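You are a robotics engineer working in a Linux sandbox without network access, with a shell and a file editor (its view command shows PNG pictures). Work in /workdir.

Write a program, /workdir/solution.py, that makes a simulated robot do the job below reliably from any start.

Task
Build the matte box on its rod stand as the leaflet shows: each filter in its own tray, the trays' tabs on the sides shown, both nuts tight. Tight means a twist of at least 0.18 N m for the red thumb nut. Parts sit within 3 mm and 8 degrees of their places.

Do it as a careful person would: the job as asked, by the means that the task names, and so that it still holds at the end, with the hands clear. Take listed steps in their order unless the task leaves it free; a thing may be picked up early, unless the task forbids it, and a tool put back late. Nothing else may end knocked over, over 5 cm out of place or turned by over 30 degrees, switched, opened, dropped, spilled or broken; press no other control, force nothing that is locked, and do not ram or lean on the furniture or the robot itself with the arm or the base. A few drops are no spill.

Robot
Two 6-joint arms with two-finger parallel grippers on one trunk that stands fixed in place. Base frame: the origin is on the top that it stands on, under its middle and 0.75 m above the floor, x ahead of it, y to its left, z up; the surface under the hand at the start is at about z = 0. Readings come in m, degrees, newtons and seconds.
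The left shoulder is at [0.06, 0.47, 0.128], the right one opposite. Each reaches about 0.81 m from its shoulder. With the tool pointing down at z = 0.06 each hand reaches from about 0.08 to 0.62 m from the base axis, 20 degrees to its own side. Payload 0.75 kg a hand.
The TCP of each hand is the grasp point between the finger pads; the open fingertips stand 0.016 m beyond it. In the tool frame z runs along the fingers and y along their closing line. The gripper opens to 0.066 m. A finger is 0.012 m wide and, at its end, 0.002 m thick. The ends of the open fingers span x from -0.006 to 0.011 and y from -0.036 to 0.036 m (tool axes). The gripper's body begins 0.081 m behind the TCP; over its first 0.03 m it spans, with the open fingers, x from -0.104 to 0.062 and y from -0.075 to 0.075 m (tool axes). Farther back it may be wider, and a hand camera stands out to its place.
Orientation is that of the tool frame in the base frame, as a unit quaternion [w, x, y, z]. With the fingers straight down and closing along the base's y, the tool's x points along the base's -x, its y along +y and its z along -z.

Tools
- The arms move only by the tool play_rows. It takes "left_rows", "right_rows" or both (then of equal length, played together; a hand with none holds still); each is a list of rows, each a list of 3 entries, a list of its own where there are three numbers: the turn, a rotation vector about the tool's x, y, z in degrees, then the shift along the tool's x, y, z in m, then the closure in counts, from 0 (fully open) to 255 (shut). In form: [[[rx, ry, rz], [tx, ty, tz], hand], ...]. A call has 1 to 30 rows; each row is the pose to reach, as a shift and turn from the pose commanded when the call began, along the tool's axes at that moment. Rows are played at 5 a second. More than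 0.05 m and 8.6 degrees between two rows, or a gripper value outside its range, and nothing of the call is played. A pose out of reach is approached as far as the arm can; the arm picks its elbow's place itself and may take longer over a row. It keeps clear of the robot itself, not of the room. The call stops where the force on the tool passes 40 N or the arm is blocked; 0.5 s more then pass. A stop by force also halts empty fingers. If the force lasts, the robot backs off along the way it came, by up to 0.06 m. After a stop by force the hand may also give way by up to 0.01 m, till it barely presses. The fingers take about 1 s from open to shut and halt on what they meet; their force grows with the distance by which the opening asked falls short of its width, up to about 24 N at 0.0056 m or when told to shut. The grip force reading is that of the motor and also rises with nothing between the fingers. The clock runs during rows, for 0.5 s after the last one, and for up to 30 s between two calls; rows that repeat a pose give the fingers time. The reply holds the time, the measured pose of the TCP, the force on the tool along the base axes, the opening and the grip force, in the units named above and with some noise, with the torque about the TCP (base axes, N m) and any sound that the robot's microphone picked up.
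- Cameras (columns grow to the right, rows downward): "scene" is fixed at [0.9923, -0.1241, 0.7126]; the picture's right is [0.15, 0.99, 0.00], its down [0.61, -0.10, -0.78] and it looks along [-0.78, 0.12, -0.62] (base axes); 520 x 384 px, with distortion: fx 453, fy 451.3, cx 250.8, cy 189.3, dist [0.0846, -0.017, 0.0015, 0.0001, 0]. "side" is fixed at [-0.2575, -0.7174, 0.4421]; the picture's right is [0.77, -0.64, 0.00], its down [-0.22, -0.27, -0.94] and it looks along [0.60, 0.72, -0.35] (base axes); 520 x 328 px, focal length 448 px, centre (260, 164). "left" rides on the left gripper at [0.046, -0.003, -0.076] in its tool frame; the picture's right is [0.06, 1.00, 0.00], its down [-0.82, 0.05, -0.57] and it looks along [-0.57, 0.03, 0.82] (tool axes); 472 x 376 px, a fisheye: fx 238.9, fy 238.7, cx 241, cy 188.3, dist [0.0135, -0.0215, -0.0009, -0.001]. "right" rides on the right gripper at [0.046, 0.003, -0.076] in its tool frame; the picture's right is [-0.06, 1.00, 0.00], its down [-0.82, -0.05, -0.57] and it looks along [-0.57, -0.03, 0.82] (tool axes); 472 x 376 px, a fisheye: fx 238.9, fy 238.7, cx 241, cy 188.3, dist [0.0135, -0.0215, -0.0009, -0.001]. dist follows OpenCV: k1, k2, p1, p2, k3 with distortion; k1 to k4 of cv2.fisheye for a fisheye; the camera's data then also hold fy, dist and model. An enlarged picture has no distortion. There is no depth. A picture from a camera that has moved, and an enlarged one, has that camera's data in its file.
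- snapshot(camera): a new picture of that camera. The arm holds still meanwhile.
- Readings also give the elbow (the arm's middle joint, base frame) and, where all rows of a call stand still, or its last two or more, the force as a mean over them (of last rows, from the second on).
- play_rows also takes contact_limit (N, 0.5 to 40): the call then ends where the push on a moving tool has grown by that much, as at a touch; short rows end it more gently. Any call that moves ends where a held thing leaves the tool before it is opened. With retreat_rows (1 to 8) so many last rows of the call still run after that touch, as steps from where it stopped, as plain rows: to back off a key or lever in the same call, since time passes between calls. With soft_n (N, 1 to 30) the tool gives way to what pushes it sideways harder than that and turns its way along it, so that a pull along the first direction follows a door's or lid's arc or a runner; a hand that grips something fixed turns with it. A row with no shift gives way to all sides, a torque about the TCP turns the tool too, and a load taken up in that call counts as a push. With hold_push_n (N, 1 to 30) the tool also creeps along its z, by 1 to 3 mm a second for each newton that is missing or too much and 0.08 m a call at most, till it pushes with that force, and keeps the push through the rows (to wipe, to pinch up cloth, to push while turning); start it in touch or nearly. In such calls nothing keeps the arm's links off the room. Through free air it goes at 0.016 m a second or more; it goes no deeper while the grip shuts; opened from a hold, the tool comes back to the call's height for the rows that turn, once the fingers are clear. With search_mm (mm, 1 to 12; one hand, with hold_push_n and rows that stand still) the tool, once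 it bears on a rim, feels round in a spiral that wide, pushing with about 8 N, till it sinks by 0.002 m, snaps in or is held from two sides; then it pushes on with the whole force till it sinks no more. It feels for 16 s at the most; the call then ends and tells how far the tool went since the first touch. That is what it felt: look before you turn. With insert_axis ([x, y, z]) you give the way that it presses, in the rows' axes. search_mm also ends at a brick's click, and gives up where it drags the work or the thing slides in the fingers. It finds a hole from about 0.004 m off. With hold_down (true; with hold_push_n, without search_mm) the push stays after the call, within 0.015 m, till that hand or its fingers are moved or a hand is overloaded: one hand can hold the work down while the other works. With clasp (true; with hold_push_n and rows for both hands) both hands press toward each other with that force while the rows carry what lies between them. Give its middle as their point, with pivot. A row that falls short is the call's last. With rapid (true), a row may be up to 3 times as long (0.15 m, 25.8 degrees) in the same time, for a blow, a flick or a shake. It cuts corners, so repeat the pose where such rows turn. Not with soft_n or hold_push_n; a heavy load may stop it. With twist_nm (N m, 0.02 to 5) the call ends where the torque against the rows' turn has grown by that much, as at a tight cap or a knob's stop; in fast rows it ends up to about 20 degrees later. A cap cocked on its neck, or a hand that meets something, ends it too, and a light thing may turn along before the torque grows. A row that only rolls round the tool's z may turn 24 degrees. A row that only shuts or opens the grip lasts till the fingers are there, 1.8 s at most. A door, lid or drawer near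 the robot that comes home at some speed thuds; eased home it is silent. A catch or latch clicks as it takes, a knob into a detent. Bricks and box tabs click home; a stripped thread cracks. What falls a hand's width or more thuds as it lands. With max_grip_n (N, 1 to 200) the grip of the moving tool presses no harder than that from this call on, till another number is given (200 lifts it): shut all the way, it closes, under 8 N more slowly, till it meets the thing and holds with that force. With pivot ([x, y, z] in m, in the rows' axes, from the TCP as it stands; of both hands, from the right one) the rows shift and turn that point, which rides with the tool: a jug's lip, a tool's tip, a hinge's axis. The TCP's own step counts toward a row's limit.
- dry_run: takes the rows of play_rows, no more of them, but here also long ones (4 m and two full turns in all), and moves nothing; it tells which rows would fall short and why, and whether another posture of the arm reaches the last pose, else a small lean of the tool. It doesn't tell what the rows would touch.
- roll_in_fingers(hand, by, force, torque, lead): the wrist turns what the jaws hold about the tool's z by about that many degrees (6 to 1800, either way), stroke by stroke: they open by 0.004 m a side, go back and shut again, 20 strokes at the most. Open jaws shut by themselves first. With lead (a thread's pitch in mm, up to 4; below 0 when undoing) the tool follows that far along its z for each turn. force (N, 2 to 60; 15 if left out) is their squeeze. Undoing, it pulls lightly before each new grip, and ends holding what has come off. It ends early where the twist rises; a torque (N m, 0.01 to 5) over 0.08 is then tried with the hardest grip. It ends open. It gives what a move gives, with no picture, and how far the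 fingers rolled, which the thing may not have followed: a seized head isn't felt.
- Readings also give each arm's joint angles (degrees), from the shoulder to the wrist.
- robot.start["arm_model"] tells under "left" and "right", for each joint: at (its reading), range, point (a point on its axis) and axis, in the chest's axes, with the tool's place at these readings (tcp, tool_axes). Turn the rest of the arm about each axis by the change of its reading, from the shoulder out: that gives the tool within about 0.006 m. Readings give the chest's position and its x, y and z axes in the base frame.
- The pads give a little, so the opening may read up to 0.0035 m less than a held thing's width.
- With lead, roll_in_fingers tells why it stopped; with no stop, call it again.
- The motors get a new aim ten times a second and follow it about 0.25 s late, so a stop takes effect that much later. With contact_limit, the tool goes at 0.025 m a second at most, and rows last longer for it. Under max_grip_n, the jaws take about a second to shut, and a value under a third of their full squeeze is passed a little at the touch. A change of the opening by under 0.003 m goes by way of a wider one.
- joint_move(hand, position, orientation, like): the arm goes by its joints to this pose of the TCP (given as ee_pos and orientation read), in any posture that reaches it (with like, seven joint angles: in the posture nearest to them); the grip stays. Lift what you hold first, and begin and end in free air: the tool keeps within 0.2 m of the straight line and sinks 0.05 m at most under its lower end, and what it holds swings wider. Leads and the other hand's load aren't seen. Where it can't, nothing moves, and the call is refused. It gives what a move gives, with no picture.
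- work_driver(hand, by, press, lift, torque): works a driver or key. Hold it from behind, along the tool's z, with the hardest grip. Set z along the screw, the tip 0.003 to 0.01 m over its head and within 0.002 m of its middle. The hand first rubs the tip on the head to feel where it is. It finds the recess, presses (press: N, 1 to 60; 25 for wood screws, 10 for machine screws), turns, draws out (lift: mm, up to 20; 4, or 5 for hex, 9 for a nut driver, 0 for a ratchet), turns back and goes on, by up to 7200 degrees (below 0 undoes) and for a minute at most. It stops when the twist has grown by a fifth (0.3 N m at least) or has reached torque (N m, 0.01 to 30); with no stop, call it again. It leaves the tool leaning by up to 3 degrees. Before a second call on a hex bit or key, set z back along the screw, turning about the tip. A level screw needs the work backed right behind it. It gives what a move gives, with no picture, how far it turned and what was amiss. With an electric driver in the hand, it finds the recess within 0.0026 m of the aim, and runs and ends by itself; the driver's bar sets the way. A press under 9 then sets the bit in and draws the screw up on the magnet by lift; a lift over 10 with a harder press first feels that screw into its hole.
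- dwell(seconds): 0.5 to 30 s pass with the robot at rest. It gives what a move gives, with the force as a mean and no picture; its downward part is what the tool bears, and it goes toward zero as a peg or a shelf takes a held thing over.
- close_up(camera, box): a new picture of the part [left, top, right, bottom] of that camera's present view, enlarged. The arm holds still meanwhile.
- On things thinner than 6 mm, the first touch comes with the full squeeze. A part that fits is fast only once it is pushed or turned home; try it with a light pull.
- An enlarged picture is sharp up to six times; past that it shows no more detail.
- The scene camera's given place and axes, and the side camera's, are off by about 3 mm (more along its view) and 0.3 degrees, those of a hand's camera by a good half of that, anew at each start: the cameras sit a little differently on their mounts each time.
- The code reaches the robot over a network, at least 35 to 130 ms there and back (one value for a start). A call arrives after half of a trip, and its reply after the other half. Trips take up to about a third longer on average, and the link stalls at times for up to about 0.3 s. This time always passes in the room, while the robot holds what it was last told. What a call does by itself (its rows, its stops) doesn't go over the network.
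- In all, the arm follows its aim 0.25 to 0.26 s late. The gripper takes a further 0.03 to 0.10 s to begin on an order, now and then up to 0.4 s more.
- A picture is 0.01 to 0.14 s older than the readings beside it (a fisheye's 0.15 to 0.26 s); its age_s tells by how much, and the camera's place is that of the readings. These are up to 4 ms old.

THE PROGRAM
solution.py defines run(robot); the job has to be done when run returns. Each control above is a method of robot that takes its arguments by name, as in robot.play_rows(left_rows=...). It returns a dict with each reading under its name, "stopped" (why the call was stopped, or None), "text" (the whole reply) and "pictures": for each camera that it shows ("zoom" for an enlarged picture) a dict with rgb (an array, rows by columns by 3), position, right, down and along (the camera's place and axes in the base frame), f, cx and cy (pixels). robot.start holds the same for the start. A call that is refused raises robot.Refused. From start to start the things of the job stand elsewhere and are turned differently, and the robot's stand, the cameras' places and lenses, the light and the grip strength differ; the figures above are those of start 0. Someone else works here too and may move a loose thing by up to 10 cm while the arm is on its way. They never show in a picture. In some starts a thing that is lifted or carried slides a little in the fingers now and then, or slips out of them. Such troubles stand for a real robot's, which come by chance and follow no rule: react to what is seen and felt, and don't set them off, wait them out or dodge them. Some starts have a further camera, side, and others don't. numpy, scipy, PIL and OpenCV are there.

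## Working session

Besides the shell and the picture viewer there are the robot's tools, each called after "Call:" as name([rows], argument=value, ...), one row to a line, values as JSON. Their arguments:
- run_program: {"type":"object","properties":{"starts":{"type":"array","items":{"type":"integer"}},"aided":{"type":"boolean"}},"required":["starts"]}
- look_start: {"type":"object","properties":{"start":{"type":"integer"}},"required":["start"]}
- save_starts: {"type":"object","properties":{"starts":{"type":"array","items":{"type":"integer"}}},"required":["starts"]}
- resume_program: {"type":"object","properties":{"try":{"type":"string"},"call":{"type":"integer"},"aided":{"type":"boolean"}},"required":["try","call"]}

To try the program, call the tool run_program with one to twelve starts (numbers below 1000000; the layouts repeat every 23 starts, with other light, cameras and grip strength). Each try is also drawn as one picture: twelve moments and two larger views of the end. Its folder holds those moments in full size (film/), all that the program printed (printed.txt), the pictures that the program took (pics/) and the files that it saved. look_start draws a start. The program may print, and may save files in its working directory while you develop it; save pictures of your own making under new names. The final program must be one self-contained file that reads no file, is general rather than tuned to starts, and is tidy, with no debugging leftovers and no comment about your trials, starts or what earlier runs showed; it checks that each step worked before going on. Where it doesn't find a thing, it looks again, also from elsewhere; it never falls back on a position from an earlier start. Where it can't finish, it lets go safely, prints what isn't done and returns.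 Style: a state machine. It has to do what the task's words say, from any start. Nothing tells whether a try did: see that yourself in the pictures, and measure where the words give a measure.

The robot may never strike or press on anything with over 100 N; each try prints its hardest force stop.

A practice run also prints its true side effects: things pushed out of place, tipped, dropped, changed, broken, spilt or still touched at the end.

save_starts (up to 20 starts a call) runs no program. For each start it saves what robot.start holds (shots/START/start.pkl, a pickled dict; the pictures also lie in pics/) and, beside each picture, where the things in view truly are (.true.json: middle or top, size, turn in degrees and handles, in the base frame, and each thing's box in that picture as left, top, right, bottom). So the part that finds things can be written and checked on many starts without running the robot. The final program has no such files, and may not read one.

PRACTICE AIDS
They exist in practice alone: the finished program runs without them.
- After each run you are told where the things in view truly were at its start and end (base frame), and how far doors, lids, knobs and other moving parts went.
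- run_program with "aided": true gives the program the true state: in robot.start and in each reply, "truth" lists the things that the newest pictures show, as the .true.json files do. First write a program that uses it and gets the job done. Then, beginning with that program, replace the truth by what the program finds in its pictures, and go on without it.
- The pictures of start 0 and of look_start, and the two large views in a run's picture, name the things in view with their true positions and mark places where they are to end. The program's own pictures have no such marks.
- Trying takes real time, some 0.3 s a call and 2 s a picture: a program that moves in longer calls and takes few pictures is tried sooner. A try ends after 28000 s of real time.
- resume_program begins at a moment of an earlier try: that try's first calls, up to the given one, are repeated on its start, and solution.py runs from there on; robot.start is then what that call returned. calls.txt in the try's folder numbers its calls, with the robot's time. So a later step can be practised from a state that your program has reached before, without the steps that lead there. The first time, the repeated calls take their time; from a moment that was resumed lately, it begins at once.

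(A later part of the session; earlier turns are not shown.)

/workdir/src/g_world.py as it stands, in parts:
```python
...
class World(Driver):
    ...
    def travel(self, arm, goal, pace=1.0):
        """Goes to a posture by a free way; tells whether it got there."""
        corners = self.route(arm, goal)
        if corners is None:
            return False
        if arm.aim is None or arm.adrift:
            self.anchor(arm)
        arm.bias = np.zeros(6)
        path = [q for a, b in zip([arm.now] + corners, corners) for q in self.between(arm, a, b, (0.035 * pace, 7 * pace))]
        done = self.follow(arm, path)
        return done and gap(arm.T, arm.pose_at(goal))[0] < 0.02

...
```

```bash
cd /workdir && cat dev/run.py dev/sim.py dev/t_plan.py dev/v.py solution.py last.sh tab.py mont.py; python3 tab.py
```

```text
exec(open('/workdir/dev/cal2.py').read())
import time,traceback
def log(*a):
    with open('log.txt','a') as f: print(*[np.round(x,2) if isinstance(x,(np.ndarray,float,np.floating)) else x for x in a],file=f)
class Spy:
    """numbers and logs the calls"""
    def __init__(s,r): s.r=r; s.start=r.start; s.Refused=r.Refused; s.n=0; s.calls=[]; s.truth={}; s.take(r.start)
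    def take(s,rep):
        seen={}
        for t in rep.get('truth') or []: seen[t['name']+('2' if t['name'] in seen else '')]=t
        s.truth.update(seen)
    def __getattr__(s,name):
        def f(**kw):
            rep=getattr(s.r,name)(**kw); s.n+=1; s.take(rep)
            s.calls.append((name,kw,{k:v for k,v in rep.items() if k not in('pictures',)}))
            if rep.get('stopped'): log('   #',s.n,name,'STOPPED',rep['stopped'])
            return rep
        return f
SHOTS=[]
def keep(p,tag,save=True):
    if p is None: return
    SHOTS.append(dict(tag=tag,arm=p.arm.name,data=p.data,tool=p.tool.T.copy(),mount=p.arm.mount.T.copy(),width=p.arm.width,q=p.arm.now.copy(),
        things={t.name:(t.holder.name if t.holder else None,t.T.copy()) for t in W.things}))
    if save: Image.fromarray(overlay(p,1.5 if p.model else 1.5,label=tag)).save('ov%03d.png'%(len(SHOTS)-1))
def tboard(w,name):
    t=w.robot.truth; b=t['matte box kit board']['centre']
    return shift(-b[0],-b[1],-0.011)@tpose(t[name])
def harness(body):
    def run(robot):
        global W
        spy=Spy(robot); W=globals().get("Builder",Hands)(spy); t0=time.time()
        try: body(W)
        except Exception: log(traceback.format_exc()); print(traceback.format_exc()[-600:])
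        log('END real %.0f s, robot %.0f s, calls %d'%(time.time()-t0,W.reply.get('time',0),spy.n))
        pickle.dump(dict(shots=SHOTS,calls=spy.calls),open('recs.pkl','wb'))
    return run
def begin(w):
    for a in w.arms: w.fit_mount(a)
    w.rebase(w.find_board()[0])
def true_things(w):
    for t,n in((w.housing,'filter housing'),(w.hood,'lens hood'),(w.flag,'top flag'),(w.nuts[0],'red thumb nut'),(w.nuts[1],'red thumb nut2')):
        if n in w.robot.truth: t.put(tboard(w,n))
def go(w,arm,q,tag=''):
    if q is None: log(tag,'no posture'); return False
    t0=time.time(); ok=w.travel(arm,q)
    log(tag,arm.name,'travel',ok,'dq',(arm.now-q)/DEG,'err',pose_error(arm.T,arm.pose_at(q))/UNITS,'%.1fs'%(time.time()-t0)); return ok
def orient(w,arm,tag,fitted=()):
    before=arm.tool.T.copy(); sp=arm.spread; p=w.orient(arm); keep(p,tag)
    log('  orient',len(SHOTS)-1,tag,p.sure,p.quality,'spread',np.array(sp),'moved',pose_error(before,arm.tool.T)/UNITS,'offs',arm.offsets/DEG,'base',tw(inv(arm.base)))
    return p
def ball(P,r): return np.array(P)+r*np.vstack([np.eye(3),-np.eye(3)])
def photo(w,arm,P,az,dip,d,radii,tag,fitted=(),margin=0.02):
    wishes=[(az+da,dip+dd,d+e,ro) for e in(0,.03,.06) for dd in(0,8,16) for da in(0,-12,12) for ro in (0,)]
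    if not go(w,arm,w.view_posture(arm,np.array(P),wishes,margin=margin),'%s %d %d'%(tag,az,dip)): return
    orient(w,arm,tag,fitted)
    for r in radii:
        P2,r=(r if isinstance(r,tuple) else (P,r))
        keep(w.close_up(arm,ball(P2,r),fitted),tag+' zoom')
def recs(n,s): return pickle.load(open('/workdir/runs/%03d_start%d/recs.pkl'%(n,s),'rb'))
def raw(sh,ks,scale=1.0,gamma=0.65,cols=4,out='/workdir/view/a.png'):
    ims=[]
    for k in ks:
        im=(255*(np.asarray(sh[k]['data']['rgb'])/255.)**gamma).astype(np.uint8); im=cv2.resize(im,None,fx=scale,fy=scale,interpolation=cv2.INTER_AREA)
        cv2.putText(im,'%d %s'%(k,sh[k]['tag']),(3,12),cv2.FONT_HERSHEY_SIMPLEX,0.42,(255,255,0),1,cv2.LINE_AA); ims.append(im)
    sheet(ims,out,cols)
def fixed_bodies():
    B=[Body(BOARD,[]),Body(STAND,[Link(on_board(-110,-5))])]
    for y,a,s,r in((150,-90,TRAY,TRAY_RACK),(208,90,TRAY,TRAY_RACK),(262,-90,FILTER,FILTER_RACK),(312,-90,FILTER,FILTER_RACK)):
        B+=[Body(s,[Link(on_board(-160,y,a))]),Body(r,[Link(on_board(-160,y,a))])]
    return B
def mkpics(sh,ks,extra,spread=(2.5,0.5),fixed=True):
    links={}; out=[]
    for k in ks:
        s=sh[k]; j=k
        while sh[j]['tag'].endswith('zoom'): j-=1
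        if j not in links: links[j]=Link(sh[j]['tool'],spread)
        l=links[j]; d=Link(inv(sh[j]['tool'])@s['tool']) if j!=k and gap(sh[j]['tool'],s['tool'])[0]<0.0 else Link(np.eye(4))
        fing=[Body(FINGERS[u],[l,Link(shift(0,u*s['width']/2,0))],False) for u in SIDES]
        p=Picture(s['data'],[l,d,Link(s['mount'])],(fixed_bodies() if fixed else [])+extra+fing); p.k=k; out.append(p)
    return out

def show(w,arm,tag=''):
    r=w.reply; n=arm.name
    log('  ',tag,'#',w.robot.n,'T',tw(arm.T)[:3],'w %.1f'%(arm.width*1000),'g',arm.squeeze,'F',r.get(n+'_mean force',r[n+'_ft_force']),'M',r[n+'_wrist_torque'],'t',r.get('time'))
def text(w): 
    t=w.reply['text']; log('   TEXT',' | '.join(l for l in t.split('\n') if not l.startswith(('left_','right_','chest','time'))))
PINCH=np.array([4.2,0,13])*MM
def grasp(point,closing,approach):
    z,y=unit(approach),unit(closing); R=np.c_[np.cross(y,z),y,z]
    return pose(R,np.array(point)*MM-R@PINCH)
def locate(w,arm,thing,spread,tag='loc'):
    p=orient(w,arm,tag); T0=thing.T.copy()
    z=w.close_up(arm,apply(thing.T,thing.shape.points),[thing]); p.bodies=w.bodies([thing]); thing.link.trust(spread)
    Fit([p],(4,2.5,1.5),5); f=Fit([p,z],(10,6,3,1.5,1),7); w.learn(f); keep(z,tag+' zoom')
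    log('  locate',thing.name,f.support(thing.shape),'moved',pose_error(T0,thing.T)/UNITS,'sd',f.spread(thing.link))
    thing.link.trust(None)
def note(*a):
    if a[0]=='measure':
        _,first,fit,pics=a; k0=len(SHOTS)
        for p in pics: keep(p,first.name+(' zoom' if p.model is None else ''))
        log('  measure',first.name,'#%d'%W.robot.n,'pics %d-%d'%(k0,len(SHOTS)-1),[p.quality for p in pics if p.model],'share %.2f'%fit.share,'moved',tw(inv(first.link.expected)@first.link.T),'sd',fit.spread(first.link) if first.link in fit.columns else None)
    else: log('  ',a[0],'#%d'%W.robot.n,*a[1:])
def verdict(w,thing,name):
    t=w.robot.truth.get(name); 
    if t: log('TRUTH',name,tw(tboard(w,name))[[0,1,2,5]],'tilt',t['tilt'],'believed',tw(thing.T))
exec(open('/workdir/dev/run.py').read())
class FakeRobot:
    def __init__(s,n): s.start=pickle.load(open(f'/workdir/shots/{n}/start.pkl','rb'))
def fake(n,cls=None):
    w=(cls or World)(FakeRobot(n)); t=truth(n); b=t['matte box kit board']['centre']; B=shift(b[0],b[1],0.011)
    w.rebase(inv(B)); w.B=B
    for th,nm in((w.housing,'filter housing'),(w.hood,'lens hood'),(w.flag,'top flag'),(w.nuts[0],'red thumb nut'),(w.nuts[1],'red thumb nut2')):
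        if nm in t: th.put(inv(B)@tpose(t[nm]))
    return w
exec(open('/workdir/dev/sim.py').read())
def d(g): return '--' if g[0] is None else '%s%+d:%4.1f'%('xy'[int(abs(g[0].T[1,1])>.7)],g[0].leaning,g[1])
for n in range(23):
    w=fake(n); L,R=w.arms; t0=time.time(); out=[]
    if n==0: print(L.kin.limits/DEG, R.kin.limits/DEG)
    hs=w.stand.T@shift(-.0183,0,.042)
    best=(-99,None)
    for yaw in(90,-90):
      for x in (0.016,):
        rest=w.stand.T@shift(x+.0035,0,.042)@turn('z',yaw)
        a=best_grip(GRIPS[HOUSING],[Stop(w,L,w.housing,w.housing.T,.04),Stop(w,L,w.housing,rest,.03)]); b=best_grip(GRIPS[HOUSING],[Stop(w,R,w.housing,rest,.03),Stop(w,R,w.housing,hs,.03)])
        if min(a[1],b[1])>best[0]: best=(min(a[1],b[1]),d(a),d(b))
    out.append('H %s'%(best[1:],)); w.housing.put(hs)
    for tray,f,x,yaw in((w.blue,w.grey,.019,0),(w.yellow,w.orange,.0329,180)):
        seat=hs@shift(x,0,.006)@turn('z',yaw)
        out.append('T '+d(best_grip(GRIPS[TRAY],[Stop(w,R,tray,tray.T,.03),Stop(w,R,tray,seat,.11)]))); tray.put(seat)
        fs=hs@shift(x,0,.0114)
        out.append('Fl '+d(best_grip(CORNER_GRIPS,[Stop(w,L,f,f.T,.03)]))+' Fr '+d(best_grip(GRIPS[FILTER],[Stop(w,R,f,shift(0,0,.009)@fs,.102)]))); f.put(fs)
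    seat=hs@shift(.07395,0,.006)
    out.append('D '+d(best_grip(GRIPS[HOOD],[Stop(w,R,w.hood,w.hood.T,.04),Stop(w,R,w.hood,seat,.11)]))); w.hood.put(seat)
    seat=seat@shift(.0389,0,.105)
    out.append('G '+d(best_grip(GRIPS[FLAG],[Stop(w,R,w.flag,shift(0,0,.012)@w.flag.T,.04),Stop(w,R,w.flag,seat,.03)])))
    print(n,np.round(w.B[:2,3]*1000),' | '.join(out),'%.1fs'%(time.time()-t0))
import glob,json,pickle,os,sys
for f in sorted(glob.glob('/workdir/src/*.py')): exec(compile(open(f).read(),f,'exec'))
from PIL import Image
np.set_printoptions(precision=3,suppress=True,linewidth=180)
def load(f):
    d=json.load(open(f[:-4]+'.json')); d['rgb']=np.array(Image.open(f).convert('RGB')); return d
def rundir(n): return glob.glob('/workdir/runs/%03d_*'%n)[0]
def pic(n,k): return load(glob.glob(rundir(n)+'/pics/%03d_*.png'%k)[0])
def overlay(p,scale=2,gamma=0.7,spacing=4,label=''):
    im=(255*(p.rgb/255.)**gamma).astype(np.uint8); im=cv2.resize(im,None,fx=scale,fy=scale,interpolation=cv2.INTER_CUBIC)
    for m in marks_of([p],spacing):
        m.scan(4); off,sure=m.match(1.2)
        for (u,v),o,s,ol in zip(m.origin,off,sure,m.outline):
            col=(0,255,0) if abs(o)<1.2 and s>0.25 else (255,0,0) if ol else (255,0,255)
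            cv2.circle(im,(int(((u+.5)*scale-.5)*16),int(((v+.5)*scale-.5)*16)),8 if scale<1.5 else 14,col,-1,cv2.LINE_AA,4)
    if label: cv2.putText(im,label,(3,12),cv2.FONT_HERSHEY_SIMPLEX,0.42,(255,255,0),1,cv2.LINE_AA)
    return im
def sheet(ims,out='/workdir/view/a.png',cols=3):
    W=max(i.shape[1] for i in ims);H=max(i.shape[0] for i in ims); cols=min(cols,len(ims))
    o=np.zeros((H*((len(ims)+cols-1)//cols),W*cols,3),np.uint8)
    for k,i in enumerate(ims): o[(k//cols)*H:(k//cols)*H+i.shape[0],(k%cols)*W:(k%cols)*W+i.shape[1]]=i
    Image.fromarray(o).save(out)
def truth(start):
    seen={}
    for f in glob.glob(f'/workdir/shots/{start%23}/pics/*.true.json'):
        for t in json.load(open(f))['things']: seen[(t['name'],tuple(t['centre']))]=t
    out={}
    for (n,c),t in sorted(seen.items()): out[n if n not in out else n+'2']=t
    return out
def tpose(t): return shift(*t['centre'])@turn('z',t['yaw'])@shift(0,0,-t['size'][2]/2)
exec(open('/workdir/dev/run.py').read())
def body(w):
    begin(w); true_things(w)
    L,R=w.arms
    S=np.array([-0.11,0.03,0.03])
    orient(w,L,'start'); orient(w,R,'start'); w.park(R)
    photo(w,L,S,-60,60,.3,[],'stand')
    H=w.housing
    seat=Seat(H,w.stand,(-18.3,0,42),19,[(-32,s*28,0) for s in SIDES],(0.7,0.7))
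    best=(-99,)
    for yaw in(90,-90):
        rest=w.stand.T@shift(.0195,0,.042)@turn('z',yaw)
        g,m=best_grip(GRIPS[HOUSING],[Stop(w,L,H,H.T,.04),Stop(w,L,H,rest,.03,True)])
        if m>best[0]: best=(m,g,rest)
    m,g,rest=best; log('lean',g.leaning,m)
    log(w.take(L,H,g,((4,4,1),(.5,.5,3)))); w.lift(L,.04); show(w,L,'lifted')
    w.measure([L],{H:w.IN_HAND})
    w.set_down(H,rest); w.park(L)
    g,m=best_grip(GRIPS[HOUSING],[Stop(w,R,H,H.T,.03),Stop(w,R,H,seat.T,.03,True)]); log('lean',g.leaning,m)
    photo(w,R,S,60,60,.3,[],'stand'); verdict(w,H,'filter housing')
    log(w.take(R,H,g,((4,4,1),(.5,.5,3)))); w.lift(R,.04); show(w,R,'lifted')
    w.fit_in(seat); show(w,R,'down'); w.withdraw(R,g.release)
    w.measure([L],{H:(2,2)}); verdict(w,H,'filter housing')
run=harness(body)
#!/bin/bash
# prints the log of the newest run (optional start)
d=$(ls -d /workdir/runs/*_start${1:-*} | tail -1); echo $d; cat $d/log.txt
import json,glob,sys
from collections import defaultdict
T=defaultdict(list)
for i in range(25):
    seen={}
    for f in glob.glob(f'shots/{i}/pics/*.true.json'):
        for t in json.load(open(f))['things']:
            seen[(t['name'],tuple(t['centre']))]=t
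    for (n,c),t in sorted(seen.items()):
        T[n].append((i,t))
for n,l in T.items():
    print(n)
    for i,t in l: print('  ',i,t['centre'],t['size'],t['yaw'],t['tilt'],t['foot_top_z'],{k:v for k,v in t.items() if k not in('name','centre','size','yaw','tilt','foot_top_z','box')} or '')
import sys
from PIL import Image, ImageDraw
import os
def mont(files,out,cols=None,scale=1,label=True):
    ims=[Image.open(f).convert('RGB') for f in files]
    ims=[i.resize((int(i.width*scale),int(i.height*scale)),Image.LANCZOS) for i in ims]
    cols=cols or min(3,len(ims))
    W=max(i.width for i in ims);H=max(i.height for i in ims)
    rows=(len(ims)+cols-1)//cols
    o=Image.new('RGB',(W*cols,H*rows))
    for k,i in enumerate(ims):
        if label: ImageDraw.Draw(i).text((2,2),'/'.join(files[k].split('/')[-3:]).replace('/pics',''),fill=(255,255,0))
        o.paste(i,((k%cols)*W,(k//cols)*H))
    o.save(out)
if __name__=='__main__':
    mont(sys.argv[4:],sys.argv[1],int(sys.argv[2]),float(sys.argv[3]))
blue filter tray
   0 [0.256, 0.08, 0.076] [0.01, 0.134, 0.13] -90.0 0 [0.011, 0.141] 
   1 [0.256, 0.08, 0.076] [0.01, 0.134, 0.13] -90.0 0 [0.011, 0.141] 
   2 [0.306, 0.03, 0.076] [0.01, 0.134, 0.13] -90.0 0 [0.011, 0.141] 
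   3 [0.206, 0.13, 0.076] [0.01, 0.134, 0.13] -90.0 0 [0.011, 0.141] 
   4 [0.306, 0.03, 0.076] [0.01, 0.134, 0.13] -90.0 0 [0.011, 0.141] 
   5 [0.206, 0.08, 0.076] [0.01, 0.134, 0.13] -90.0 0 [0.011, 0.141] 
   6 [0.256, 0.08, 0.076] [0.01, 0.134, 0.13] -90.0 0 [0.011, 0.141] 
   7 [0.206, 0.13, 0.076] [0.01, 0.134, 0.13] -90.0 0 [0.011, 0.141] 
   8 [0.306, 0.03, 0.076] [0.01, 0.134, 0.13] -90.0 0 [0.011, 0.141] 
   9 [0.306, 0.03, 0.076] [0.01, 0.134, 0.13] -90.0 0 [0.011, 0.141] 
   10 [0.256, 0.08, 0.076] [0.01, 0.134, 0.13] -90.0 0 [0.011, 0.141] 
   11 [0.256, 0.08, 0.076] [0.01, 0.134, 0.13] -90.0 0 [0.011, 0.141] 
   12 [0.206, 0.08, 0.076] [0.01, 0.134, 0.13] -90.0 0 [0.011, 0.141] 
   13 [0.256, 0.08, 0.076] [0.01, 0.134, 0.13] -90.0 0 [0.011, 0.141] 
   14 [0.306, 0.03, 0.076] [0.01, 0.134, 0.13] -90.0 0 [0.011, 0.141] 
   15 [0.256, 0.08, 0.076] [0.01, 0.134, 0.13] -90.0 0 [0.011, 0.141] 
   16 [0.306, 0.08, 0.076] [0.01, 0.134, 0.13] -90.0 0 [0.011, 0.141] 
   17 [0.256, 0.08, 0.076] [0.01, 0.134, 0.13] -90.0 0 [0.011, 0.141] 
   18 [0.256, 0.08, 0.076] [0.01, 0.134, 0.13] -90.0 0 [0.011, 0.141] 
   19 [0.256, 0.08, 0.076] [0.01, 0.134, 0.13] -90.0 0 [0.011, 0.141] 
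   20 [0.206, 0.08, 0.076] [0.01, 0.134, 0.13] -90.0 0 [0.011, 0.141] 
   21 [0.256, 0.08, 0.076] [0.01, 0.134, 0.13] -90.0 0 [0.011, 0.141] 
   22 [0.206, 0.08, 0.076] [0.01, 0.134, 0.13] -90.0 0 [0.011, 0.141] 
   23 [0.256, 0.08, 0.076] [0.01, 0.134, 0.13] -90.0 0 [0.011, 0.141] 
   24 [0.256, 0.08, 0.076] [0.01, 0.134, 0.13] -90.0 0 [0.011, 0.141] 
filter housing
   0 [0.484, 0.279, 0.064] [0.098, 0.124, 0.106] -92.0 0 [0.011, 0.117] 
   1 [0.431, 0.291, 0.062] [0.098, 0.124, 0.106] 137.0 7 [0.0, 0.124] 
   2 [0.456, 0.271, 0.059] [0.098, 0.124, 0.106] -81.0 6 [0.0, 0.118] 
   3 [0.429, 0.28, 0.064] [0.098, 0.124, 0.106] -80.0 0 [0.011, 0.117] 
   4 [0.458, 0.196, 0.064] [0.098, 0.124, 0.106] 72.0 0 [0.011, 0.117] 
   5 [0.381, 0.252, 0.064] [0.098, 0.124, 0.106] 124.0 0 [0.011, 0.117] 
   6 [0.446, 0.27, 0.064] [0.098, 0.124, 0.106] -13.0 0 [0.011, 0.117] 
   7 [0.338, 0.185, 0.064] [0.098, 0.124, 0.106] 0.0 0 [0.011, 0.117] 
   8 [0.488, 0.173, 0.064] [0.098, 0.124, 0.106] 108.0 0 [0.011, 0.117] 
< truncated lines 260-321 >
...0.011, 0.133] 
   19 [0.126, -0.237, 0.07] [0.064, 0.156, 0.122] -53.0 9 [-0.003, 0.143] 
   20 [0.125, -0.312, 0.072] [0.064, 0.156, 0.122] -94.0 0 [0.011, 0.133] 
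   21 [0.173, -0.287, 0.072] [0.064, 0.156, 0.122] -7.0 0 [0.011, 0.133] 
   22 [0.24, -0.387, 0.072] [0.064, 0.156, 0.122] 0.0 0 [0.011, 0.133] 
   23 [0.156, -0.339, 0.072] [0.064, 0.156, 0.122] -105.0 0 [0.011, 0.133] 
   24 [0.183, -0.308, 0.072] [0.064, 0.156, 0.122] 167.0 0 [0.011, 0.133] 
matte box kit board
   0 [0.405, -0.07, 0.024] [0.68, 0.52, 0.048] -90.0 0 [0.0, 0.048] 
   1 [0.405, -0.07, 0.024] [0.68, 0.52, 0.048] -90.0 0 [0.0, 0.048] 
   2 [0.455, -0.12, 0.024] [0.68, 0.52, 0.048] -90.0 0 [0.0, 0.048] 
   3 [0.355, -0.02, 0.024] [0.68, 0.52, 0.048] -90.0 0 [0.0, 0.048] 
   4 [0.455, -0.12, 0.024] [0.68, 0.52, 0.048] -90.0 0 [0.0, 0.048] 
   5 [0.355, -0.07, 0.024] [0.68, 0.52, 0.048] -90.0 0 [0.0, 0.048] 
   6 [0.405, -0.07, 0.024] [0.68, 0.52, 0.048] -90.0 0 [0.0, 0.048] 
   7 [0.355, -0.02, 0.024] [0.68, 0.52, 0.048] -90.0 0 [0.0, 0.048] 
   8 [0.455, -0.12, 0.024] [0.68, 0.52, 0.048] -90.0 0 [0.0, 0.048] 
   9 [0.455, -0.12, 0.024] [0.68, 0.52, 0.048] -90.0 0 [0.0, 0.048] 
   10 [0.405, -0.07, 0.024] [0.68, 0.52, 0.048] -90.0 0 [0.0, 0.048] 
   11 [0.405, -0.07, 0.024] [0.68, 0.52, 0.048] -90.0 0 [0.0, 0.048] 
   12 [0.355, -0.07, 0.024] [0.68, 0.52, 0.048] -90.0 0 [0.0, 0.048] 
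   13 [0.405, -0.07, 0.024] [0.68, 0.52, 0.048] -90.0 0 [0.0, 0.048] 
   14 [0.455, -0.12, 0.024] [0.68, 0.52, 0.048] -90.0 0 [0.0, 0.048] 
   15 [0.405, -0.07, 0.024] [0.68, 0.52, 0.048] -90.0 0 [0.0, 0.048] 
   16 [0.455, -0.07, 0.024] [0.68, 0.52, 0.048] -90.0 0 [0.0, 0.048] 
   17 [0.405, -0.07, 0.024] [0.68, 0.52, 0.048] -90.0 0 [0.0, 0.048] 
   18 [0.405, -0.07, 0.024] [0.68, 0.52, 0.048] -90.0 0 [0.0, 0.048] 
   19 [0.405, -0.07, 0.024] [0.68, 0.52, 0.048] -90.0 0 [0.0, 0.048] 
   20 [0.355, -0.07, 0.024] [0.68, 0.52, 0.048] -90.0 0 [0.0, 0.048] 
   21 [0.405, -0.07, 0.024] [0.68, 0.52, 0.048] -90.0 0 [0.0, 0.048] 
   22 [0.355, -0.07, 0.024] [0.68, 0.52, 0.048] -90.0 0 [0.0, 0.048] 
   23 [0.405, -0.07, 0.024] [0.68, 0.52, 0.048] -90.0 0 [0.0, 0.048] 
   24 [0.405, -0.07, 0.024] [0.68, 0.52, 0.048] -90.0 0 [0.0, 0.048] 
matte box leaflet
   0 [0.566, -0.07, 0.144] [0.42, 0.193, 0.265] -90.0 0 [0.011, 0.276] 
   1 [0.566, -0.07, 0.144] [0.42, 0.193, 0.265] -90.0 0 [0.011, 0.276] 
   2 [0.616, -0.12, 0.144] [0.42, 0.193, 0.265] -90.0 0 [0.011, 0.276] 
   3 [0.516, -0.02, 0.144] [0.42, 0.193, 0.265] -90.0 0 [0.011, 0.276] 
   4 [0.616, -0.12, 0.144] [0.42, 0.193, 0.265] -90.0 0 [0.011, 0.276] 
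   5 [0.516, -0.07, 0.144] [0.42, 0.193, 0.265] -90.0 0 [0.011, 0.276] 
   6 [0.566, -0.07, 0.144] [0.42, 0.193, 0.265] -90.0 0 [0.011, 0.276] 
   7 [0.516, -0.02, 0.144] [0.42, 0.193, 0.265] -90.0 0 [0.011, 0.276] 
   8 [0.616, -0.12, 0.144] [0.42, 0.193, 0.265] -90.0 0 [0.011, 0.276] 
   9 [0.616, -0.12, 0.144] [0.42, 0.193, 0.265] -90.0 0 [0.011, 0.276] 
   10 [0.566, -0.07, 0.144] [0.42, 0.193, 0.265] -90.0 0 [0.011, 0.276] 
   11 [0.566, -0.07, 0.144] [0.42, 0.193, 0.265] -90.0 0 [0.011, 0.276] 
   12 [0.516, -0.07, 0.144] [0.42, 0.193, 0.265] -90.0 0 [0.011, 0.276] 
   13 [0.566, -0.07, 0.144] [0.42, 0.193, 0.265] -90.0 0 [0.011, 0.276] 
   14 [0.616, -0.12, 0.144] [0.42, 0.193, 0.265] -90.0 0 [0.011, 0.276] 
   15 [0.566, -0.07, 0.144] [0.42, 0.193, 0.265] -90.0 0 [0.011, 0.276] 
   16 [0.616, -0.07, 0.144] [0.42, 0.193, 0.265] -90.0 0 [0.011, 0.276] 
   17 [0.566, -0.07, 0.144] [0.42, 0.193, 0.265] -90.0 0 [0.011, 0.276] 
   18 [0.566, -0.07, 0.144] [0.42, 0.193, 0.265] -90.0 0 [0.011, 0.276] 
   19 [0.566, -0.07, 0.144] [0.42, 0.193, 0.265] -90.0 0 [0.011, 0.276] 
   20 [0.516, -0.07, 0.144] [0.42, 0.193, 0.265] -90.0 0 [0.011, 0.276] 
   21 [0.566, -0.07, 0.144] [0.42, 0.193, 0.265] -90.0 0 [0.011, 0.276] 
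   22 [0.516, -0.07, 0.144] [0.42, 0.193, 0.265] -90.0 0 [0.011, 0.276] 
   23 [0.566, -0.07, 0.144] [0.42, 0.193, 0.265] -90.0 0 [0.011, 0.276] 
   24 [0.566, -0.07, 0.144] [0.42, 0.193, 0.265] -90.0 0 [0.011, 0.276] 
orange square filter
   0 [0.245, 0.192, 0.061] [0.004, 0.1, 0.1] -90.0 0 [0.011, 0.111] 
   1 [0.245, 0.192, 0.061] [0.004, 0.1, 0.1] -90.0 0 [0.011, 0.111] 
   2 [0.295, 0.142, 0.061] [0.004, 0.1, 0.1] -90.0 0 [0.011, 0.111] 
   3 [0.195, 0.242, 0.061] [0.004, 0.1, 0.1] -90.0 0 [0.011, 0.111] 
   4 [0.295, 0.142, 0.061] [0.004, 0.1, 0.1] -90.0 0 [0.011, 0.111] 
   5 [0.195, 0.192, 0.061] [0.004, 0.1, 0.1] -90.0 0 [0.011, 0.111] 
   6 [0.245, 0.192, 0.061] [0.004, 0.1, 0.1] -90.0 0 [0.011, 0.111] 
   7 [0.195, 0.242, 0.061] [0.004, 0.1, 0.1] -90.0 0 [0.011, 0.111] 
   8 [0.295, 0.142, 0.061] [0.004, 0.1, 0.1] -90.0 0 [0.011, 0.111] 
   9 [0.295, 0.142, 0.061] [0.004, 0.1, 0.1] -90.0 0 [0.011, 0.111] 
   10 [0.245, 0.192, 0.061] [0.004, 0.1, 0.1] -90.0 0 [0.011, 0.111] 
   11 [0.245, 0.192, 0.061] [0.004, 0.1, 0.1] -90.0 0 [0.011, 0.111] 
   12 [0.195, 0.192, 0.061] [0.004, 0.1, 0.1] -90.0 0 [0.011, 0.111] 
   13 [0.245, 0.192, 0.061] [0.004, 0.1, 0.1] -90.0 0 [0.011, 0.111] 
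   14 [0.295, 0.142, 0.061] [0.004, 0.1, 0.1] -90.0 0 [0.011, 0.111] 
   15 [0.245, 0.192, 0.061] [0.004, 0.1, 0.1] -90.0 0 [0.011, 0.111] 
   16 [0.295, 0.192, 0.061] [0.004, 0.1, 0.1] -90.0 0 [0.011, 0.111] 
   17 [0.245, 0.192, 0.061] [0.004, 0.1, 0.1] -90.0 0 [0.011, 0.111] 
   18 [0.245, 0.192, 0.061] [0.004, 0.1, 0.1] -90.0 0 [0.011, 0.111] 
   19 [0.245, 0.192, 0.061] [0.004, 0.1, 0.1] -90.0 0 [0.011, 0.111] 
   20 [0.195, 0.192, 0.061] [0.004, 0.1, 0.1] -90.0 0 [0.011, 0.111] 
   21 [0.245, 0.192, 0.061] [0.004, 0.1, 0.1] -90.0 0 [0.011, 0.111] 
   22 [0.195, 0.192, 0.061] [0.004, 0.1, 0.1] -90.0 0 [0.011, 0.111] 
   23 [0.245, 0.192, 0.061] [0.004, 0.1, 0.1] -90.0 0 [0.011, 0.111] 
   24 [0.245, 0.192, 0.061] [0.004, 0.1, 0.1] -90.0 0 [0.011, 0.111] 
red thumb nut
   0 [0.169, -0.033, 0.018] [0.026, 0.026, 0.014] 107.0 0 [0.011, 0.025] 
   0 [0.385, -0.092, 0.018] [0.026, 0.026, 0.014] -67.0 0 [0.011, 0.025] 
   1 [0.38, -0.103, 0.018] [0.026, 0.026, 0.014] -100.0 0 [0.011, 0.025] 
   1 [0.383, -0.019, 0.018] [0.026, 0.026, 0.014] -116.0 0 [0.011, 0.025] 
   2 [0.236, -0.377, 0.018] [0.026, 0.026, 0.014] -173.0 0 [0.011, 0.025] 
   2 [0.439, -0.108, 0.018] [0.026, 0.026, 0.014] 33.0 0 [0.011, 0.025] 
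   3 [0.161, -0.023, 0.018] [0.026, 0.026, 0.014] -130.0 0 [0.011, 0.025] 
   3 [0.216, -0.173, 0.018] [0.026, 0.026, 0.014] 95.0 0 [0.011, 0.025] 
   4 [0.262, -0.005, 0.018] [0.026, 0.026, 0.014] -18.0 0 [0.011, 0.025] 
   4 [0.427, -0.071, 0.018] [0.026, 0.026, 0.014] -71.0 0 [0.011, 0.025] 
   5 [0.351, -0.092, 0.018] [0.026, 0.026, 0.014] -146.0 0 [0.011, 0.025] 
   5 [0.386, 0.038, 0.018] [0.026, 0.026, 0.014] 134.0 0 [0.011, 0.025] 
   6 [0.129, -0.167, 0.007] [0.026, 0.026, 0.014] 12.0 0 [0.0, 0.014] 
   6 [0.288, -0.215, 0.018] [0.026, 0.026, 0.014] 142.0 0 [0.011, 0.025] 
   7 [0.329, 0.013, 0.018] [0.026, 0.026, 0.014] -67.0 0 [0.011, 0.025] 
   7 [0.377, -0.185, 0.018] [0.026, 0.026, 0.014] -165.0 0 [0.011, 0.025] 
   8 [0.183, -0.277, 0.01] [0.026, 0.026, 0.014] -50.0 19 [-0.003, 0.023] 
   8 [0.25, -0.26, 0.018] [0.026, 0.026, 0.014] -171.0 0 [0.011, 0.025] 
   9 [0.463, -0.3, 0.018] [0.026, 0.026, 0.014] -116.0 0 [0.011, 0.025] 
   9 [0.489, 0.033, 0.018] [0.026, 0.026, 0.014] 165.0 0 [0.011, 0.025] 
   10 [0.198, -0.01, 0.018] [0.026, 0.026, 0.014] -109.0 0 [0.011, 0.025] 
   10 [0.392, -0.08, 0.018] [0.026, 0.026, 0.014] 39.0 0 [0.011, 0.025] 
   11 [0.135, -0.103, 0.013] [0.026, 0.026, 0.014] 78.0 90 [-0.001, 0.027] 
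   11 [0.354, -0.253, 0.018] [0.026, 0.026, 0.014] 34.0 0 [0.011, 0.025] 
   12 [0.101, -0.169, 0.018] [0.026, 0.026, 0.014] 121.0 0 [0.011, 0.025] 
   12 [0.328, -0.067, 0.018] [0.026, 0.026, 0.014] 42.0 0 [0.011, 0.025] 
   13 [0.388, 0.129, 0.018] [0.026, 0.026, 0.014] -16.0 0 [0.011, 0.025] 
   13 [0.427, 0.075, 0.018] [0.026, 0.026, 0.014] 160.0 0 [0.011, 0.025] 
   14 [0.177, -0.243, 0.013] [0.026, 0.026, 0.014] -88.0 90 [-0.003, 0.029] 
   14 [0.331, -0.266, 0.018] [0.026, 0.026, 0.014] 18.0 0 [0.011, 0.025] 
   15 [0.231, -0.215, 0.018] [0.026, 0.026, 0.014] -109.0 0 [0.011, 0.025] 
   15 [0.241, -0.286, 0.018] [0.026, 0.026, 0.014] 83.0 0 [0.011, 0.025] 
   16 [0.418, 0.168, 0.018] [0.026, 0.026, 0.014] -166.0 0 [0.011, 0.025] 
   16 [0.451, -0.087, 0.018] [0.026, 0.026, 0.014] 113.0 0 [0.011, 0.025] 
   17 [0.129, -0.262, 0.007] [0.026, 0.026, 0.014] 149.0 0 [0.0, 0.014] 
   17 [0.207, -0.129, 0.018] [0.026, 0.026, 0.014] 119.0 0 [0.011, 0.025] 
   18 [0.37, 0.137, 0.018] [0.026, 0.026, 0.014] 97.0 0 [0.011, 0.025] 
   18 [0.439, -0.186, 0.018] [0.026, 0.026, 0.014] 19.0 0 [0.011, 0.025] 
   19 [0.202, -0.004, 0.018] [0.026, 0.026, 0.014] 24.0 0 [0.011, 0.025] 
   19 [0.286, -0.349, 0.018] [0.026, 0.026, 0.014] 8.0 0 [0.011, 0.025] 
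   20 [0.356, 0.058, 0.018] [0.026, 0.026, 0.014] -12.0 0 [0.011, 0.025] 
   20 [0.378, -0.161, 0.018] [0.026, 0.026, 0.014] 143.0 0 [0.011, 0.025] 
   21 [0.403, -0.04, 0.018] [0.026, 0.026, 0.014] -30.0 0 [0.011, 0.025] 
   21 [0.425, -0.152, 0.018] [0.026, 0.026, 0.014] 34.0 0 [0.011, 0.025] 
   22 [0.106, -0.321, 0.018] [0.026, 0.026, 0.014] -68.0 0 [0.011, 0.025] 
   22 [0.264, 0.28, 0.012] [0.026, 0.026, 0.014] 23.0 45 [-0.005, 0.029] 
   23 [0.169, -0.033, 0.018] [0.026, 0.026, 0.014] 107.0 0 [0.011, 0.025] 
   23 [0.385, -0.092, 0.018] [0.026, 0.026, 0.014] -67.0 0 [0.011, 0.025] 
   24 [0.38, -0.103, 0.018] [0.026, 0.026, 0.014] -100.0 0 [0.011, 0.025] 
   24 [0.383, -0.019, 0.018] [0.026, 0.026, 0.014] -116.0 0 [0.011, 0.025] 
rod stand
   0 [0.295, -0.075, 0.042] [0.21, 0.1, 0.061] -90.0 0 [0.011, 0.072] 
   1 [0.295, -0.075, 0.042] [0.21, 0.1, 0.061] -90.0 0 [0.011, 0.072] 
   2 [0.345, -0.125, 0.042] [0.21, 0.1, 0.061] -90.0 0 [0.011, 0.072] 
   3 [0.245, -0.025, 0.042] [0.21, 0.1, 0.061] -90.0 0 [0.011, 0.072] 
   4 [0.345, -0.125, 0.042] [0.21, 0.1, 0.061] -90.0 0 [0.011, 0.072] 
   5 [0.245, -0.075, 0.042] [0.21, 0.1, 0.061] -90.0 0 [0.011, 0.072] 
   6 [0.295, -0.075, 0.042] [0.21, 0.1, 0.061] -90.0 0 [0.011, 0.072] 
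   7 [0.245, -0.025, 0.042] [0.21, 0.1, 0.061] -90.0 0 [0.011, 0.072] 
   8 [0.345, -0.125, 0.042] [0.21, 0.1, 0.061] -90.0 0 [0.011, 0.072] 
   9 [0.345, -0.125, 0.042] [0.21, 0.1, 0.061] -90.0 0 [0.011, 0.072] 
   10 [0.295, -0.075, 0.042] [0.21, 0.1, 0.061] -90.0 0 [0.011, 0.072] 
   11 [0.295, -0.075, 0.042] [0.21, 0.1, 0.061] -90.0 0 [0.011, 0.072] 
   12 [0.245, -0.075, 0.042] [0.21, 0.1, 0.061] -90.0 0 [0.011, 0.072] 
   13 [0.295, -0.075, 0.042] [0.21, 0.1, 0.061] -90.0 0 [0.011, 0.072] 
   14 [0.345, -0.125, 0.042] [0.21, 0.1, 0.061] -90.0 0 [0.011, 0.072] 
   15 [0.295, -0.075, 0.042] [0.21, 0.1, 0.061] -90.0 0 [0.011, 0.072] 
   16 [0.345, -0.075, 0.042] [0.21, 0.1, 0.061] -90.0 0 [0.011, 0.072] 
   17 [0.295, -0.075, 0.042] [0.21, 0.1, 0.061] -90.0 0 [0.011, 0.072] 
   18 [0.295, -0.075, 0.042] [0.21, 0.1, 0.061] -90.0 0 [0.011, 0.072] 
   19 [0.295, -0.075, 0.042] [0.21, 0.1, 0.061] -90.0 0 [0.011, 0.072] 
   20 [0.245, -0.075, 0.042] [0.21, 0.1, 0.061] -90.0 0 [0.011, 0.072] 
   21 [0.295, -0.075, 0.042] [0.21, 0.1, 0.061] -90.0 0 [0.011, 0.072] 
   22 [0.245, -0.075, 0.042] [0.21, 0.1, 0.061] -90.0 0 [0.011, 0.072] 
   23 [0.295, -0.075, 0.042] [0.21, 0.1, 0.061] -90.0 0 [0.011, 0.072] 
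   24 [0.295, -0.075, 0.042] [0.21, 0.1, 0.061] -90.0 0 [0.011, 0.072] 
top flag
   0 [0.415, -0.342, 0.035] [0.09, 0.15, 0.048] -90.0 0 [0.011, 0.059] 
   1 [0.44, -0.404, 0.027] [0.09, 0.15, 0.048] 72.0 22 [-0.024, 0.078] 
   2 [0.366, -0.38, 0.018] [0.09, 0.15, 0.048] -48.0 27 [-0.031, 0.067] 
   3 [0.346, -0.391, 0.009] [0.09, 0.15, 0.048] -114.0 36 [-0.037, 0.055] 
   4 [0.465, -0.392, 0.035] [0.09, 0.15, 0.048] -90.0 0 [0.011, 0.059] 
   5 [0.365, -0.342, 0.035] [0.09, 0.15, 0.048] -90.0 0 [0.011, 0.059] 
   6 [0.397, -0.274, 0.019] [0.09, 0.15, 0.048] -175.0 26 [-0.03, 0.067] 
   7 [0.318, -0.294, 0.035] [0.09, 0.15, 0.048] -4.0 2 [0.008, 0.062] 
   8 [0.457, -0.475, 0.009] [0.09, 0.15, 0.048] -89.0 36 [-0.037, 0.055] 
   9 [0.271, -0.445, 0.012] [0.09, 0.15, 0.048] -70.0 34 [-0.038, 0.061] 
   10 [0.422, -0.44, 0.012] [0.09, 0.15, 0.048] -30.0 33 [-0.039, 0.062] 
   11 [0.462, -0.429, 0.009] [0.09, 0.15, 0.048] -74.0 36 [-0.037, 0.055] 
   12 [0.224, -0.397, 0.008] [0.09, 0.15, 0.048] 88.0 23 [-0.031, 0.048] 
   13 [0.375, -0.422, 0.021] [0.09, 0.15, 0.048] 23.0 24 [-0.037, 0.078] 
   14 [0.465, -0.392, 0.035] [0.09, 0.15, 0.048] -90.0 0 [0.011, 0.059] 
   15 [0.371, -0.317, 0.028] [0.09, 0.15, 0.048] -12.0 24 [-0.03, 0.085] 
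   16 [0.502, -0.409, 0.024] [0.09, 0.15, 0.048] 156.0 26 [-0.036, 0.083] 
   17 [0.415, -0.342, 0.035] [0.09, 0.15, 0.048] -90.0 0 [0.011, 0.059] 
   18 [0.415, -0.342, 0.035] [0.09, 0.15, 0.048] -90.0 0 [0.011, 0.059] 
   19 [0.41, -0.426, 0.022] [0.09, 0.15, 0.048] 63.0 24 [-0.035, 0.079] 
   20 [0.406, -0.394, 0.028] [0.09, 0.15, 0.048] 111.0 7 [-0.001, 0.058] 
   21 [0.383, -0.405, 0.025] [0.09, 0.15, 0.048] 33.0 25 [-0.033, 0.082] 
   22 [0.365, -0.342, 0.035] [0.09, 0.15, 0.048] -90.0 0 [0.011, 0.059] 
   23 [0.415, -0.342, 0.035] [0.09, 0.15, 0.048] -90.0 0 [0.011, 0.059] 
   24 [0.44, -0.403, 0.027] [0.09, 0.15, 0.048] 72.0 22 [-0.024, 0.078] 
yellow filter tray
   0 [0.234, 0.138, 0.076] [0.01, 0.134, 0.13] 90.0 0 [0.011, 0.141] 
   1 [0.234, 0.138, 0.076] [0.01, 0.134, 0.13] 90.0 0 [0.011, 0.141] 
   2 [0.284, 0.088, 0.076] [0.01, 0.134, 0.13] 90.0 0 [0.011, 0.141] 
   3 [0.184, 0.188, 0.076] [0.01, 0.134, 0.13] 90.0 0 [0.011, 0.141] 
   4 [0.284, 0.088, 0.076] [0.01, 0.134, 0.13] 90.0 0 [0.011, 0.141] 
   5 [0.184, 0.138, 0.076] [0.01, 0.134, 0.13] 90.0 0 [0.011, 0.141] 
   6 [0.234, 0.138, 0.076] [0.01, 0.134, 0.13] 90.0 0 [0.011, 0.141] 
   7 [0.184, 0.188, 0.076] [0.01, 0.134, 0.13] 90.0 0 [0.011, 0.141] 
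   8 [0.284, 0.088, 0.076] [0.01, 0.134, 0.13] 90.0 0 [0.011, 0.141] 
   9 [0.284, 0.088, 0.076] [0.01, 0.134, 0.13] 90.0 0 [0.011, 0.141] 
   10 [0.234, 0.138, 0.076] [0.01, 0.134, 0.13] 90.0 0 [0.011, 0.141] 
   11 [0.234, 0.138, 0.076] [0.01, 0.134, 0.13] 90.0 0 [0.011, 0.141] 
   12 [0.184, 0.138, 0.076] [0.01, 0.134, 0.13] 90.0 0 [0.011, 0.141] 
   13 [0.234, 0.138, 0.076] [0.01, 0.134, 0.13] 90.0 0 [0.011, 0.141] 
   14 [0.284, 0.088, 0.076] [0.01, 0.134, 0.13] 90.0 0 [0.011, 0.141] 
   15 [0.234, 0.138, 0.076] [0.01, 0.134, 0.13] 90.0 0 [0.011, 0.141] 
   16 [0.284, 0.138, 0.076] [0.01, 0.134, 0.13] 90.0 0 [0.011, 0.141] 
   17 [0.234, 0.138, 0.076] [0.01, 0.134, 0.13] 90.0 0 [0.011, 0.141] 
   18 [0.234, 0.138, 0.076] [0.01, 0.134, 0.13] 90.0 0 [0.011, 0.141] 
   19 [0.234, 0.138, 0.076] [0.01, 0.134, 0.13] 90.0 0 [0.011, 0.141] 
   20 [0.184, 0.138, 0.076] [0.01, 0.134, 0.13] 90.0 0 [0.011, 0.141] 
   21 [0.234, 0.138, 0.076] [0.01, 0.134, 0.13] 90.0 0 [0.011, 0.141] 
   22 [0.184, 0.138, 0.076] [0.01, 0.134, 0.13] 90.0 0 [0.011, 0.141] 
   23 [0.234, 0.138, 0.076] [0.01, 0.134, 0.13] 90.0 0 [0.011, 0.141] 
   24 [0.234, 0.138, 0.076] [0.01, 0.134, 0.13] 90.0 0 [0.011, 0.141] 
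```

View /workdir/start0/pics/000_scene.png

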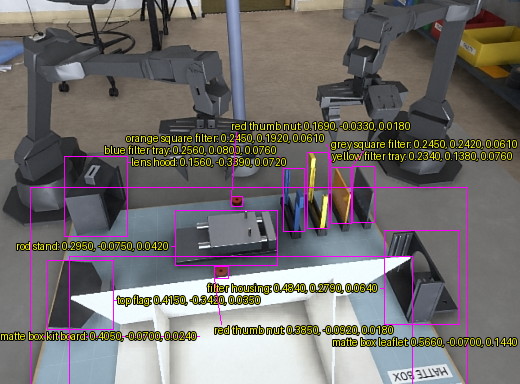

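```bash
cd /workdir && sed -i 's/        return done and gap(arm.T, arm.pose_at(goal))\[0\] < 0.02/        return bool(done and gap(arm.T, arm.pose_at(goal))[0] < 0.02)/' src/g_world.py && grep -n "return bool" src/g_world.py; cat dev/cal2.py | head -20
```

```text
149:        return bool(done and gap(arm.T, arm.pose_at(goal))[0] < 0.02)
exec(open('/workdir/dev/v.py').read())
def shapecal(pics,builder,p,fixed=(),widths=(6,4,3,2,1.5,1,1),sig=2.0,spacing=5,quiet=False):
    """pics: Pictures whose bodies carry .key ; builder(p)-> {key:Shape}"""
    names=[k for k in p if k not in fixed]; p=dict(p); p0=dict(p)
    def put(shapes):
        for q in pics:
            for b in q.bodies:
                if getattr(b,'key',None) in shapes: b.shape=shapes[b.key]
    for width in widths:
        shapes=builder(p); put(shapes)
        pert=[builder({**p,n:p[n]+0.01}) for n in names]
        def ends(sh,src):
            A=[];B=[]
            for k,i,j,s0,s1 in src:
                if k<0: a,b=np.array(sh.lines[int(i)])*MM
                else: a,b=sh.pieces[int(k)].points[[int(i),int(j)]]
                A.append(a+s0*(b-a));B.append(a+s1*(b-a))
            return np.array(A),np.array(B)
        D={}
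        for key,sh in shapes.items():
```

Call:
run_program(starts=[0], aided=true)

```text
start 0: the program ran to its end; ended at 115 s after 59 calls; force stops 0; side effects: none; picture: runs/020_start0/film.png
truly, at the start (base frame, m): filter housing middle [0.484, 0.279, 0.064], turned -92.0 degrees; blue filter tray middle [0.256, 0.08, 0.076], turned -90.0 degrees; yellow filter tray middle [0.234, 0.138, 0.076], turned 90.0 degrees; grey square filter middle [0.245, 0.242, 0.061], turned -90.0 degrees; orange square filter middle [0.245, 0.192, 0.061], turned -90.0 degrees; lens hood middle [0.156, -0.339, 0.072], turned -105.0 degrees; top flag middle [0.415, -0.342, 0.035], turned -90.0 degrees; red thumb nut middle [0.385, -0.092, 0.018], turned -67.0 degrees; red thumb nut middle [0.169, -0.033, 0.018], turned 107.0 degrees; rod stand middle [0.295, -0.075, 0.042], turned -90.0 degrees; matte box kit board middle [0.405, -0.07, 0.024], turned -90.0 degrees; matte box leaflet middle [0.566, -0.07, 0.144], turned -90.0 degrees
truly, at the end (base frame, m): filter housing middle [0.295, -0.057, 0.104], turned -89.0 degrees; blue filter tray middle [0.256, 0.08, 0.076], turned -90.0 degrees; yellow filter tray middle [0.234, 0.138, 0.076], turned 90.0 degrees; grey square filter middle [0.245, 0.242, 0.061], turned -90.0 degrees; orange square filter middle [0.245, 0.192, 0.061], turned -90.0 degrees; lens hood middle [0.156, -0.339, 0.072], turned -105.0 degrees; top flag middle [0.415, -0.342, 0.035], turned -90.0 degrees; red thumb nut middle [0.385, -0.092, 0.018], turned -67.0 degrees; red thumb nut middle [0.169, -0.033, 0.018], turned 107.0 degrees; rod stand middle [0.295, -0.075, 0.042], turned -90.0 degrees; matte box kit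 board middle [0.405, -0.07, 0.024], turned -90.0 degrees; matte box leaflet middle [0.566, -0.07, 0.144], turned -90.0 degrees
```

```bash
cd /workdir && ./last.sh | cut -c1-260
```

```text
/workdir/runs/020_start0
  orient 0 start True (0.75, 281) spread [20.58  4.14] moved [13.95 -3.68  0.25 -1.94  2.93 -0.17] offs [ 1.25 -0.05 -0.1  -2.83  0.09  0.05] base [400.85 -60.81  10.93   0.    -0.     1.51]
  orient 1 start True (0.85, 189) spread [22.78  4.17] moved [ 5.15 -0.37  3.25 -2.36  0.08 -4.57] offs [ 0.97  0.25 -0.81 -1.85  1.64  3.34] base [401.23 -64.75  10.29   0.02   0.02   2.3 ]
stand -60 60 left travel True dq [ 0.17 -0.29  0.21  0.12  0.05  0.04] err [-1.24 -1.87 -1.13 -0.01  0.13 -0.14] 4.2s
  orient 2 stand True (0.8, 288) spread [4.98 0.73] moved [-6.03 -2.26  3.9  -0.85 -2.61 -0.07] offs [-0.25  0.15 -0.52 -1.76 -0.68 -1.85] base [404.18 -66.6   10.34   0.09  -0.01   2.12]
lean 36 12.12
  measure housing #13 pics 3-4 [(0.8, 40)] share 0.94 moved [ -6.77 -11.68  -1.23  -1.13   1.01  -0.75] sd [1.6  0.87 0.89 0.33 0.43 0.59]
   reach #17 [-1.6   0.18  0.84  0.37 -0.27 -0.15] [ 1.57 -1.81  0.67 -0.41 -0.19  0.02]
   gripped #18 0.0 [ 1.85 -0.58  0.58  0.07 -0.33 -0.16]
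True
   lifted # 19 T [ 62.38 344.71 145.5 ] w 4.0 g 24.1 F [1.5, -0.8, -2.8] M [-0.12, 0.0, 0.01] t 35.4
  measure housing #21 pics 5-6 [(0.9, 30)] share 0.76 moved [ 1.65  7.39 -1.39  1.32 -1.11  0.08] sd [0.13 0.17 0.13 0.09 0.09 0.07]
  measure housing #24 pics 7-8 [(0.77, 57)] share 0.95 moved [-0.67 -1.41  1.85 -1.28  0.53  0.21] sd [0.11 0.15 0.1  0.08 0.08 0.05]
   reach #26 [ 2.28  0.75 -6.83  0.58  0.25 -0.14] [ 2.85  4.21 -9.53  1.53  0.14  0.19]
lean 0 15.0
stand 60 60 right travel True dq [ 0.2   0.1  -0.3   0.08  0.19 -0.07] err [ 1.17 -1.33 -0.93 -0.04 -0.06 -0.27] 3.0s
  orient 9 stand True (0.77, 222) spread [3.56 0.74] moved [ 1.76 -0.04  1.07 -0.79  0.9  -0.07] offs [ 0.58  0.35 -1.   -1.66  2.2   3.61] base [402.53 -67.85  10.22   0.11  -0.01   1.72]
TRUTH filter housing [-113.  -16.   48. -179.] tilt 14 believed [-112.63  -31.67   50.42   -0.22    2.39  179.8 ]
  measure housing #35 pics 10-11 [(0.78, 92)] share 0.59 moved [ 2.31 -7.64  1.67 -2.54 -0.82  0.78] sd [0.26 0.28 0.46 0.19 0.19 0.1 ]
   reach #39 [ 0.72 -1.19  0.75 -0.13  0.02  0.03] [-0.39  1.66 -0.83  0.19  0.03 -0.08]
   gripped #40 0.0 [-0.42  1.53 -0.88  0.14  0.06 -0.09]
True
   lifted # 41 T [-123.47  -32.31  201.54] w 4.2 g 24.2 F [2.4, 3.3, -0.7] M [-0.1, 0.05, 0.03] t 79.3
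  measure housing #46 pics 12-13 [(0.77, 232), (0.72, 241)] share 0.95 moved [  1.13 -22.59  -0.71 -12.55  -0.47   0.44] sd [0.16 0.2  0.25 0.13 0.1  0.1 ]
   hover #47 [ 0.41 -0.2  -2.16  0.34 -0.2  -2.19] [ 0.1   0.03  2.05  0.17 -0.03 -0.07]
   hover #48 [-0.26 -0.68  0.32 -0.17 -0.68  0.35] [ 0.82 -0.43 -0.42  0.11  0.03  0.1 ]
  measure housing #50 pics 14-15 [(0.86, 187), (0.72, 229)] share 0.95 moved [ 0.22 -0.35 -0.2  -0.23 -0.15 -0.11] sd [0.17 0.2  0.25 0.12 0.11 0.1 ]
   hover #51 [ 0.62 -1.03  0.18  0.54 -1.03 -0.25] [ 0.07  0.34 -0.03  0.12 -0.44 -0.08]
   hover #52 [ 0.53  0.37 -0.56  0.62  0.37 -0.53] [-0.24  0.63  0.57 -0.03  0.03  0.09]
   hover #53 [-2.02  0.32  0.44 -2.15  0.32  0.56] [-0.17 -1.68 -0.35 -0.2   0.13 -0.14]
   pushed #54 [ 0.8  -1.   -7.14  0.69 -1.   -7.25]
   down #55 [ 0.24  0.17 -0.95  0.21  0.17 -0.95]
   down # 55 T [-106.81    1.89  157.16] w 4.0 g 23.5 F [-0.05, 1.23, 5.28] M [-0.07, 0.28, 0.0] t 110.5
  measure housing #59 pics 16-17 [(0.74, 239)] share 0.95 moved [ 0.72  0.31 -0.31 -0.28 -0.22  0.52] sd [0.19 0.18 0.2  0.11 0.13 0.1 ]
TRUTH filter housing [-110.   13.   40.  -89.] tilt 0 believed [-109.5    12.36   40.69   -0.32    0.12  -89.44]
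END real 182 s, robot 114 s, calls 59
```

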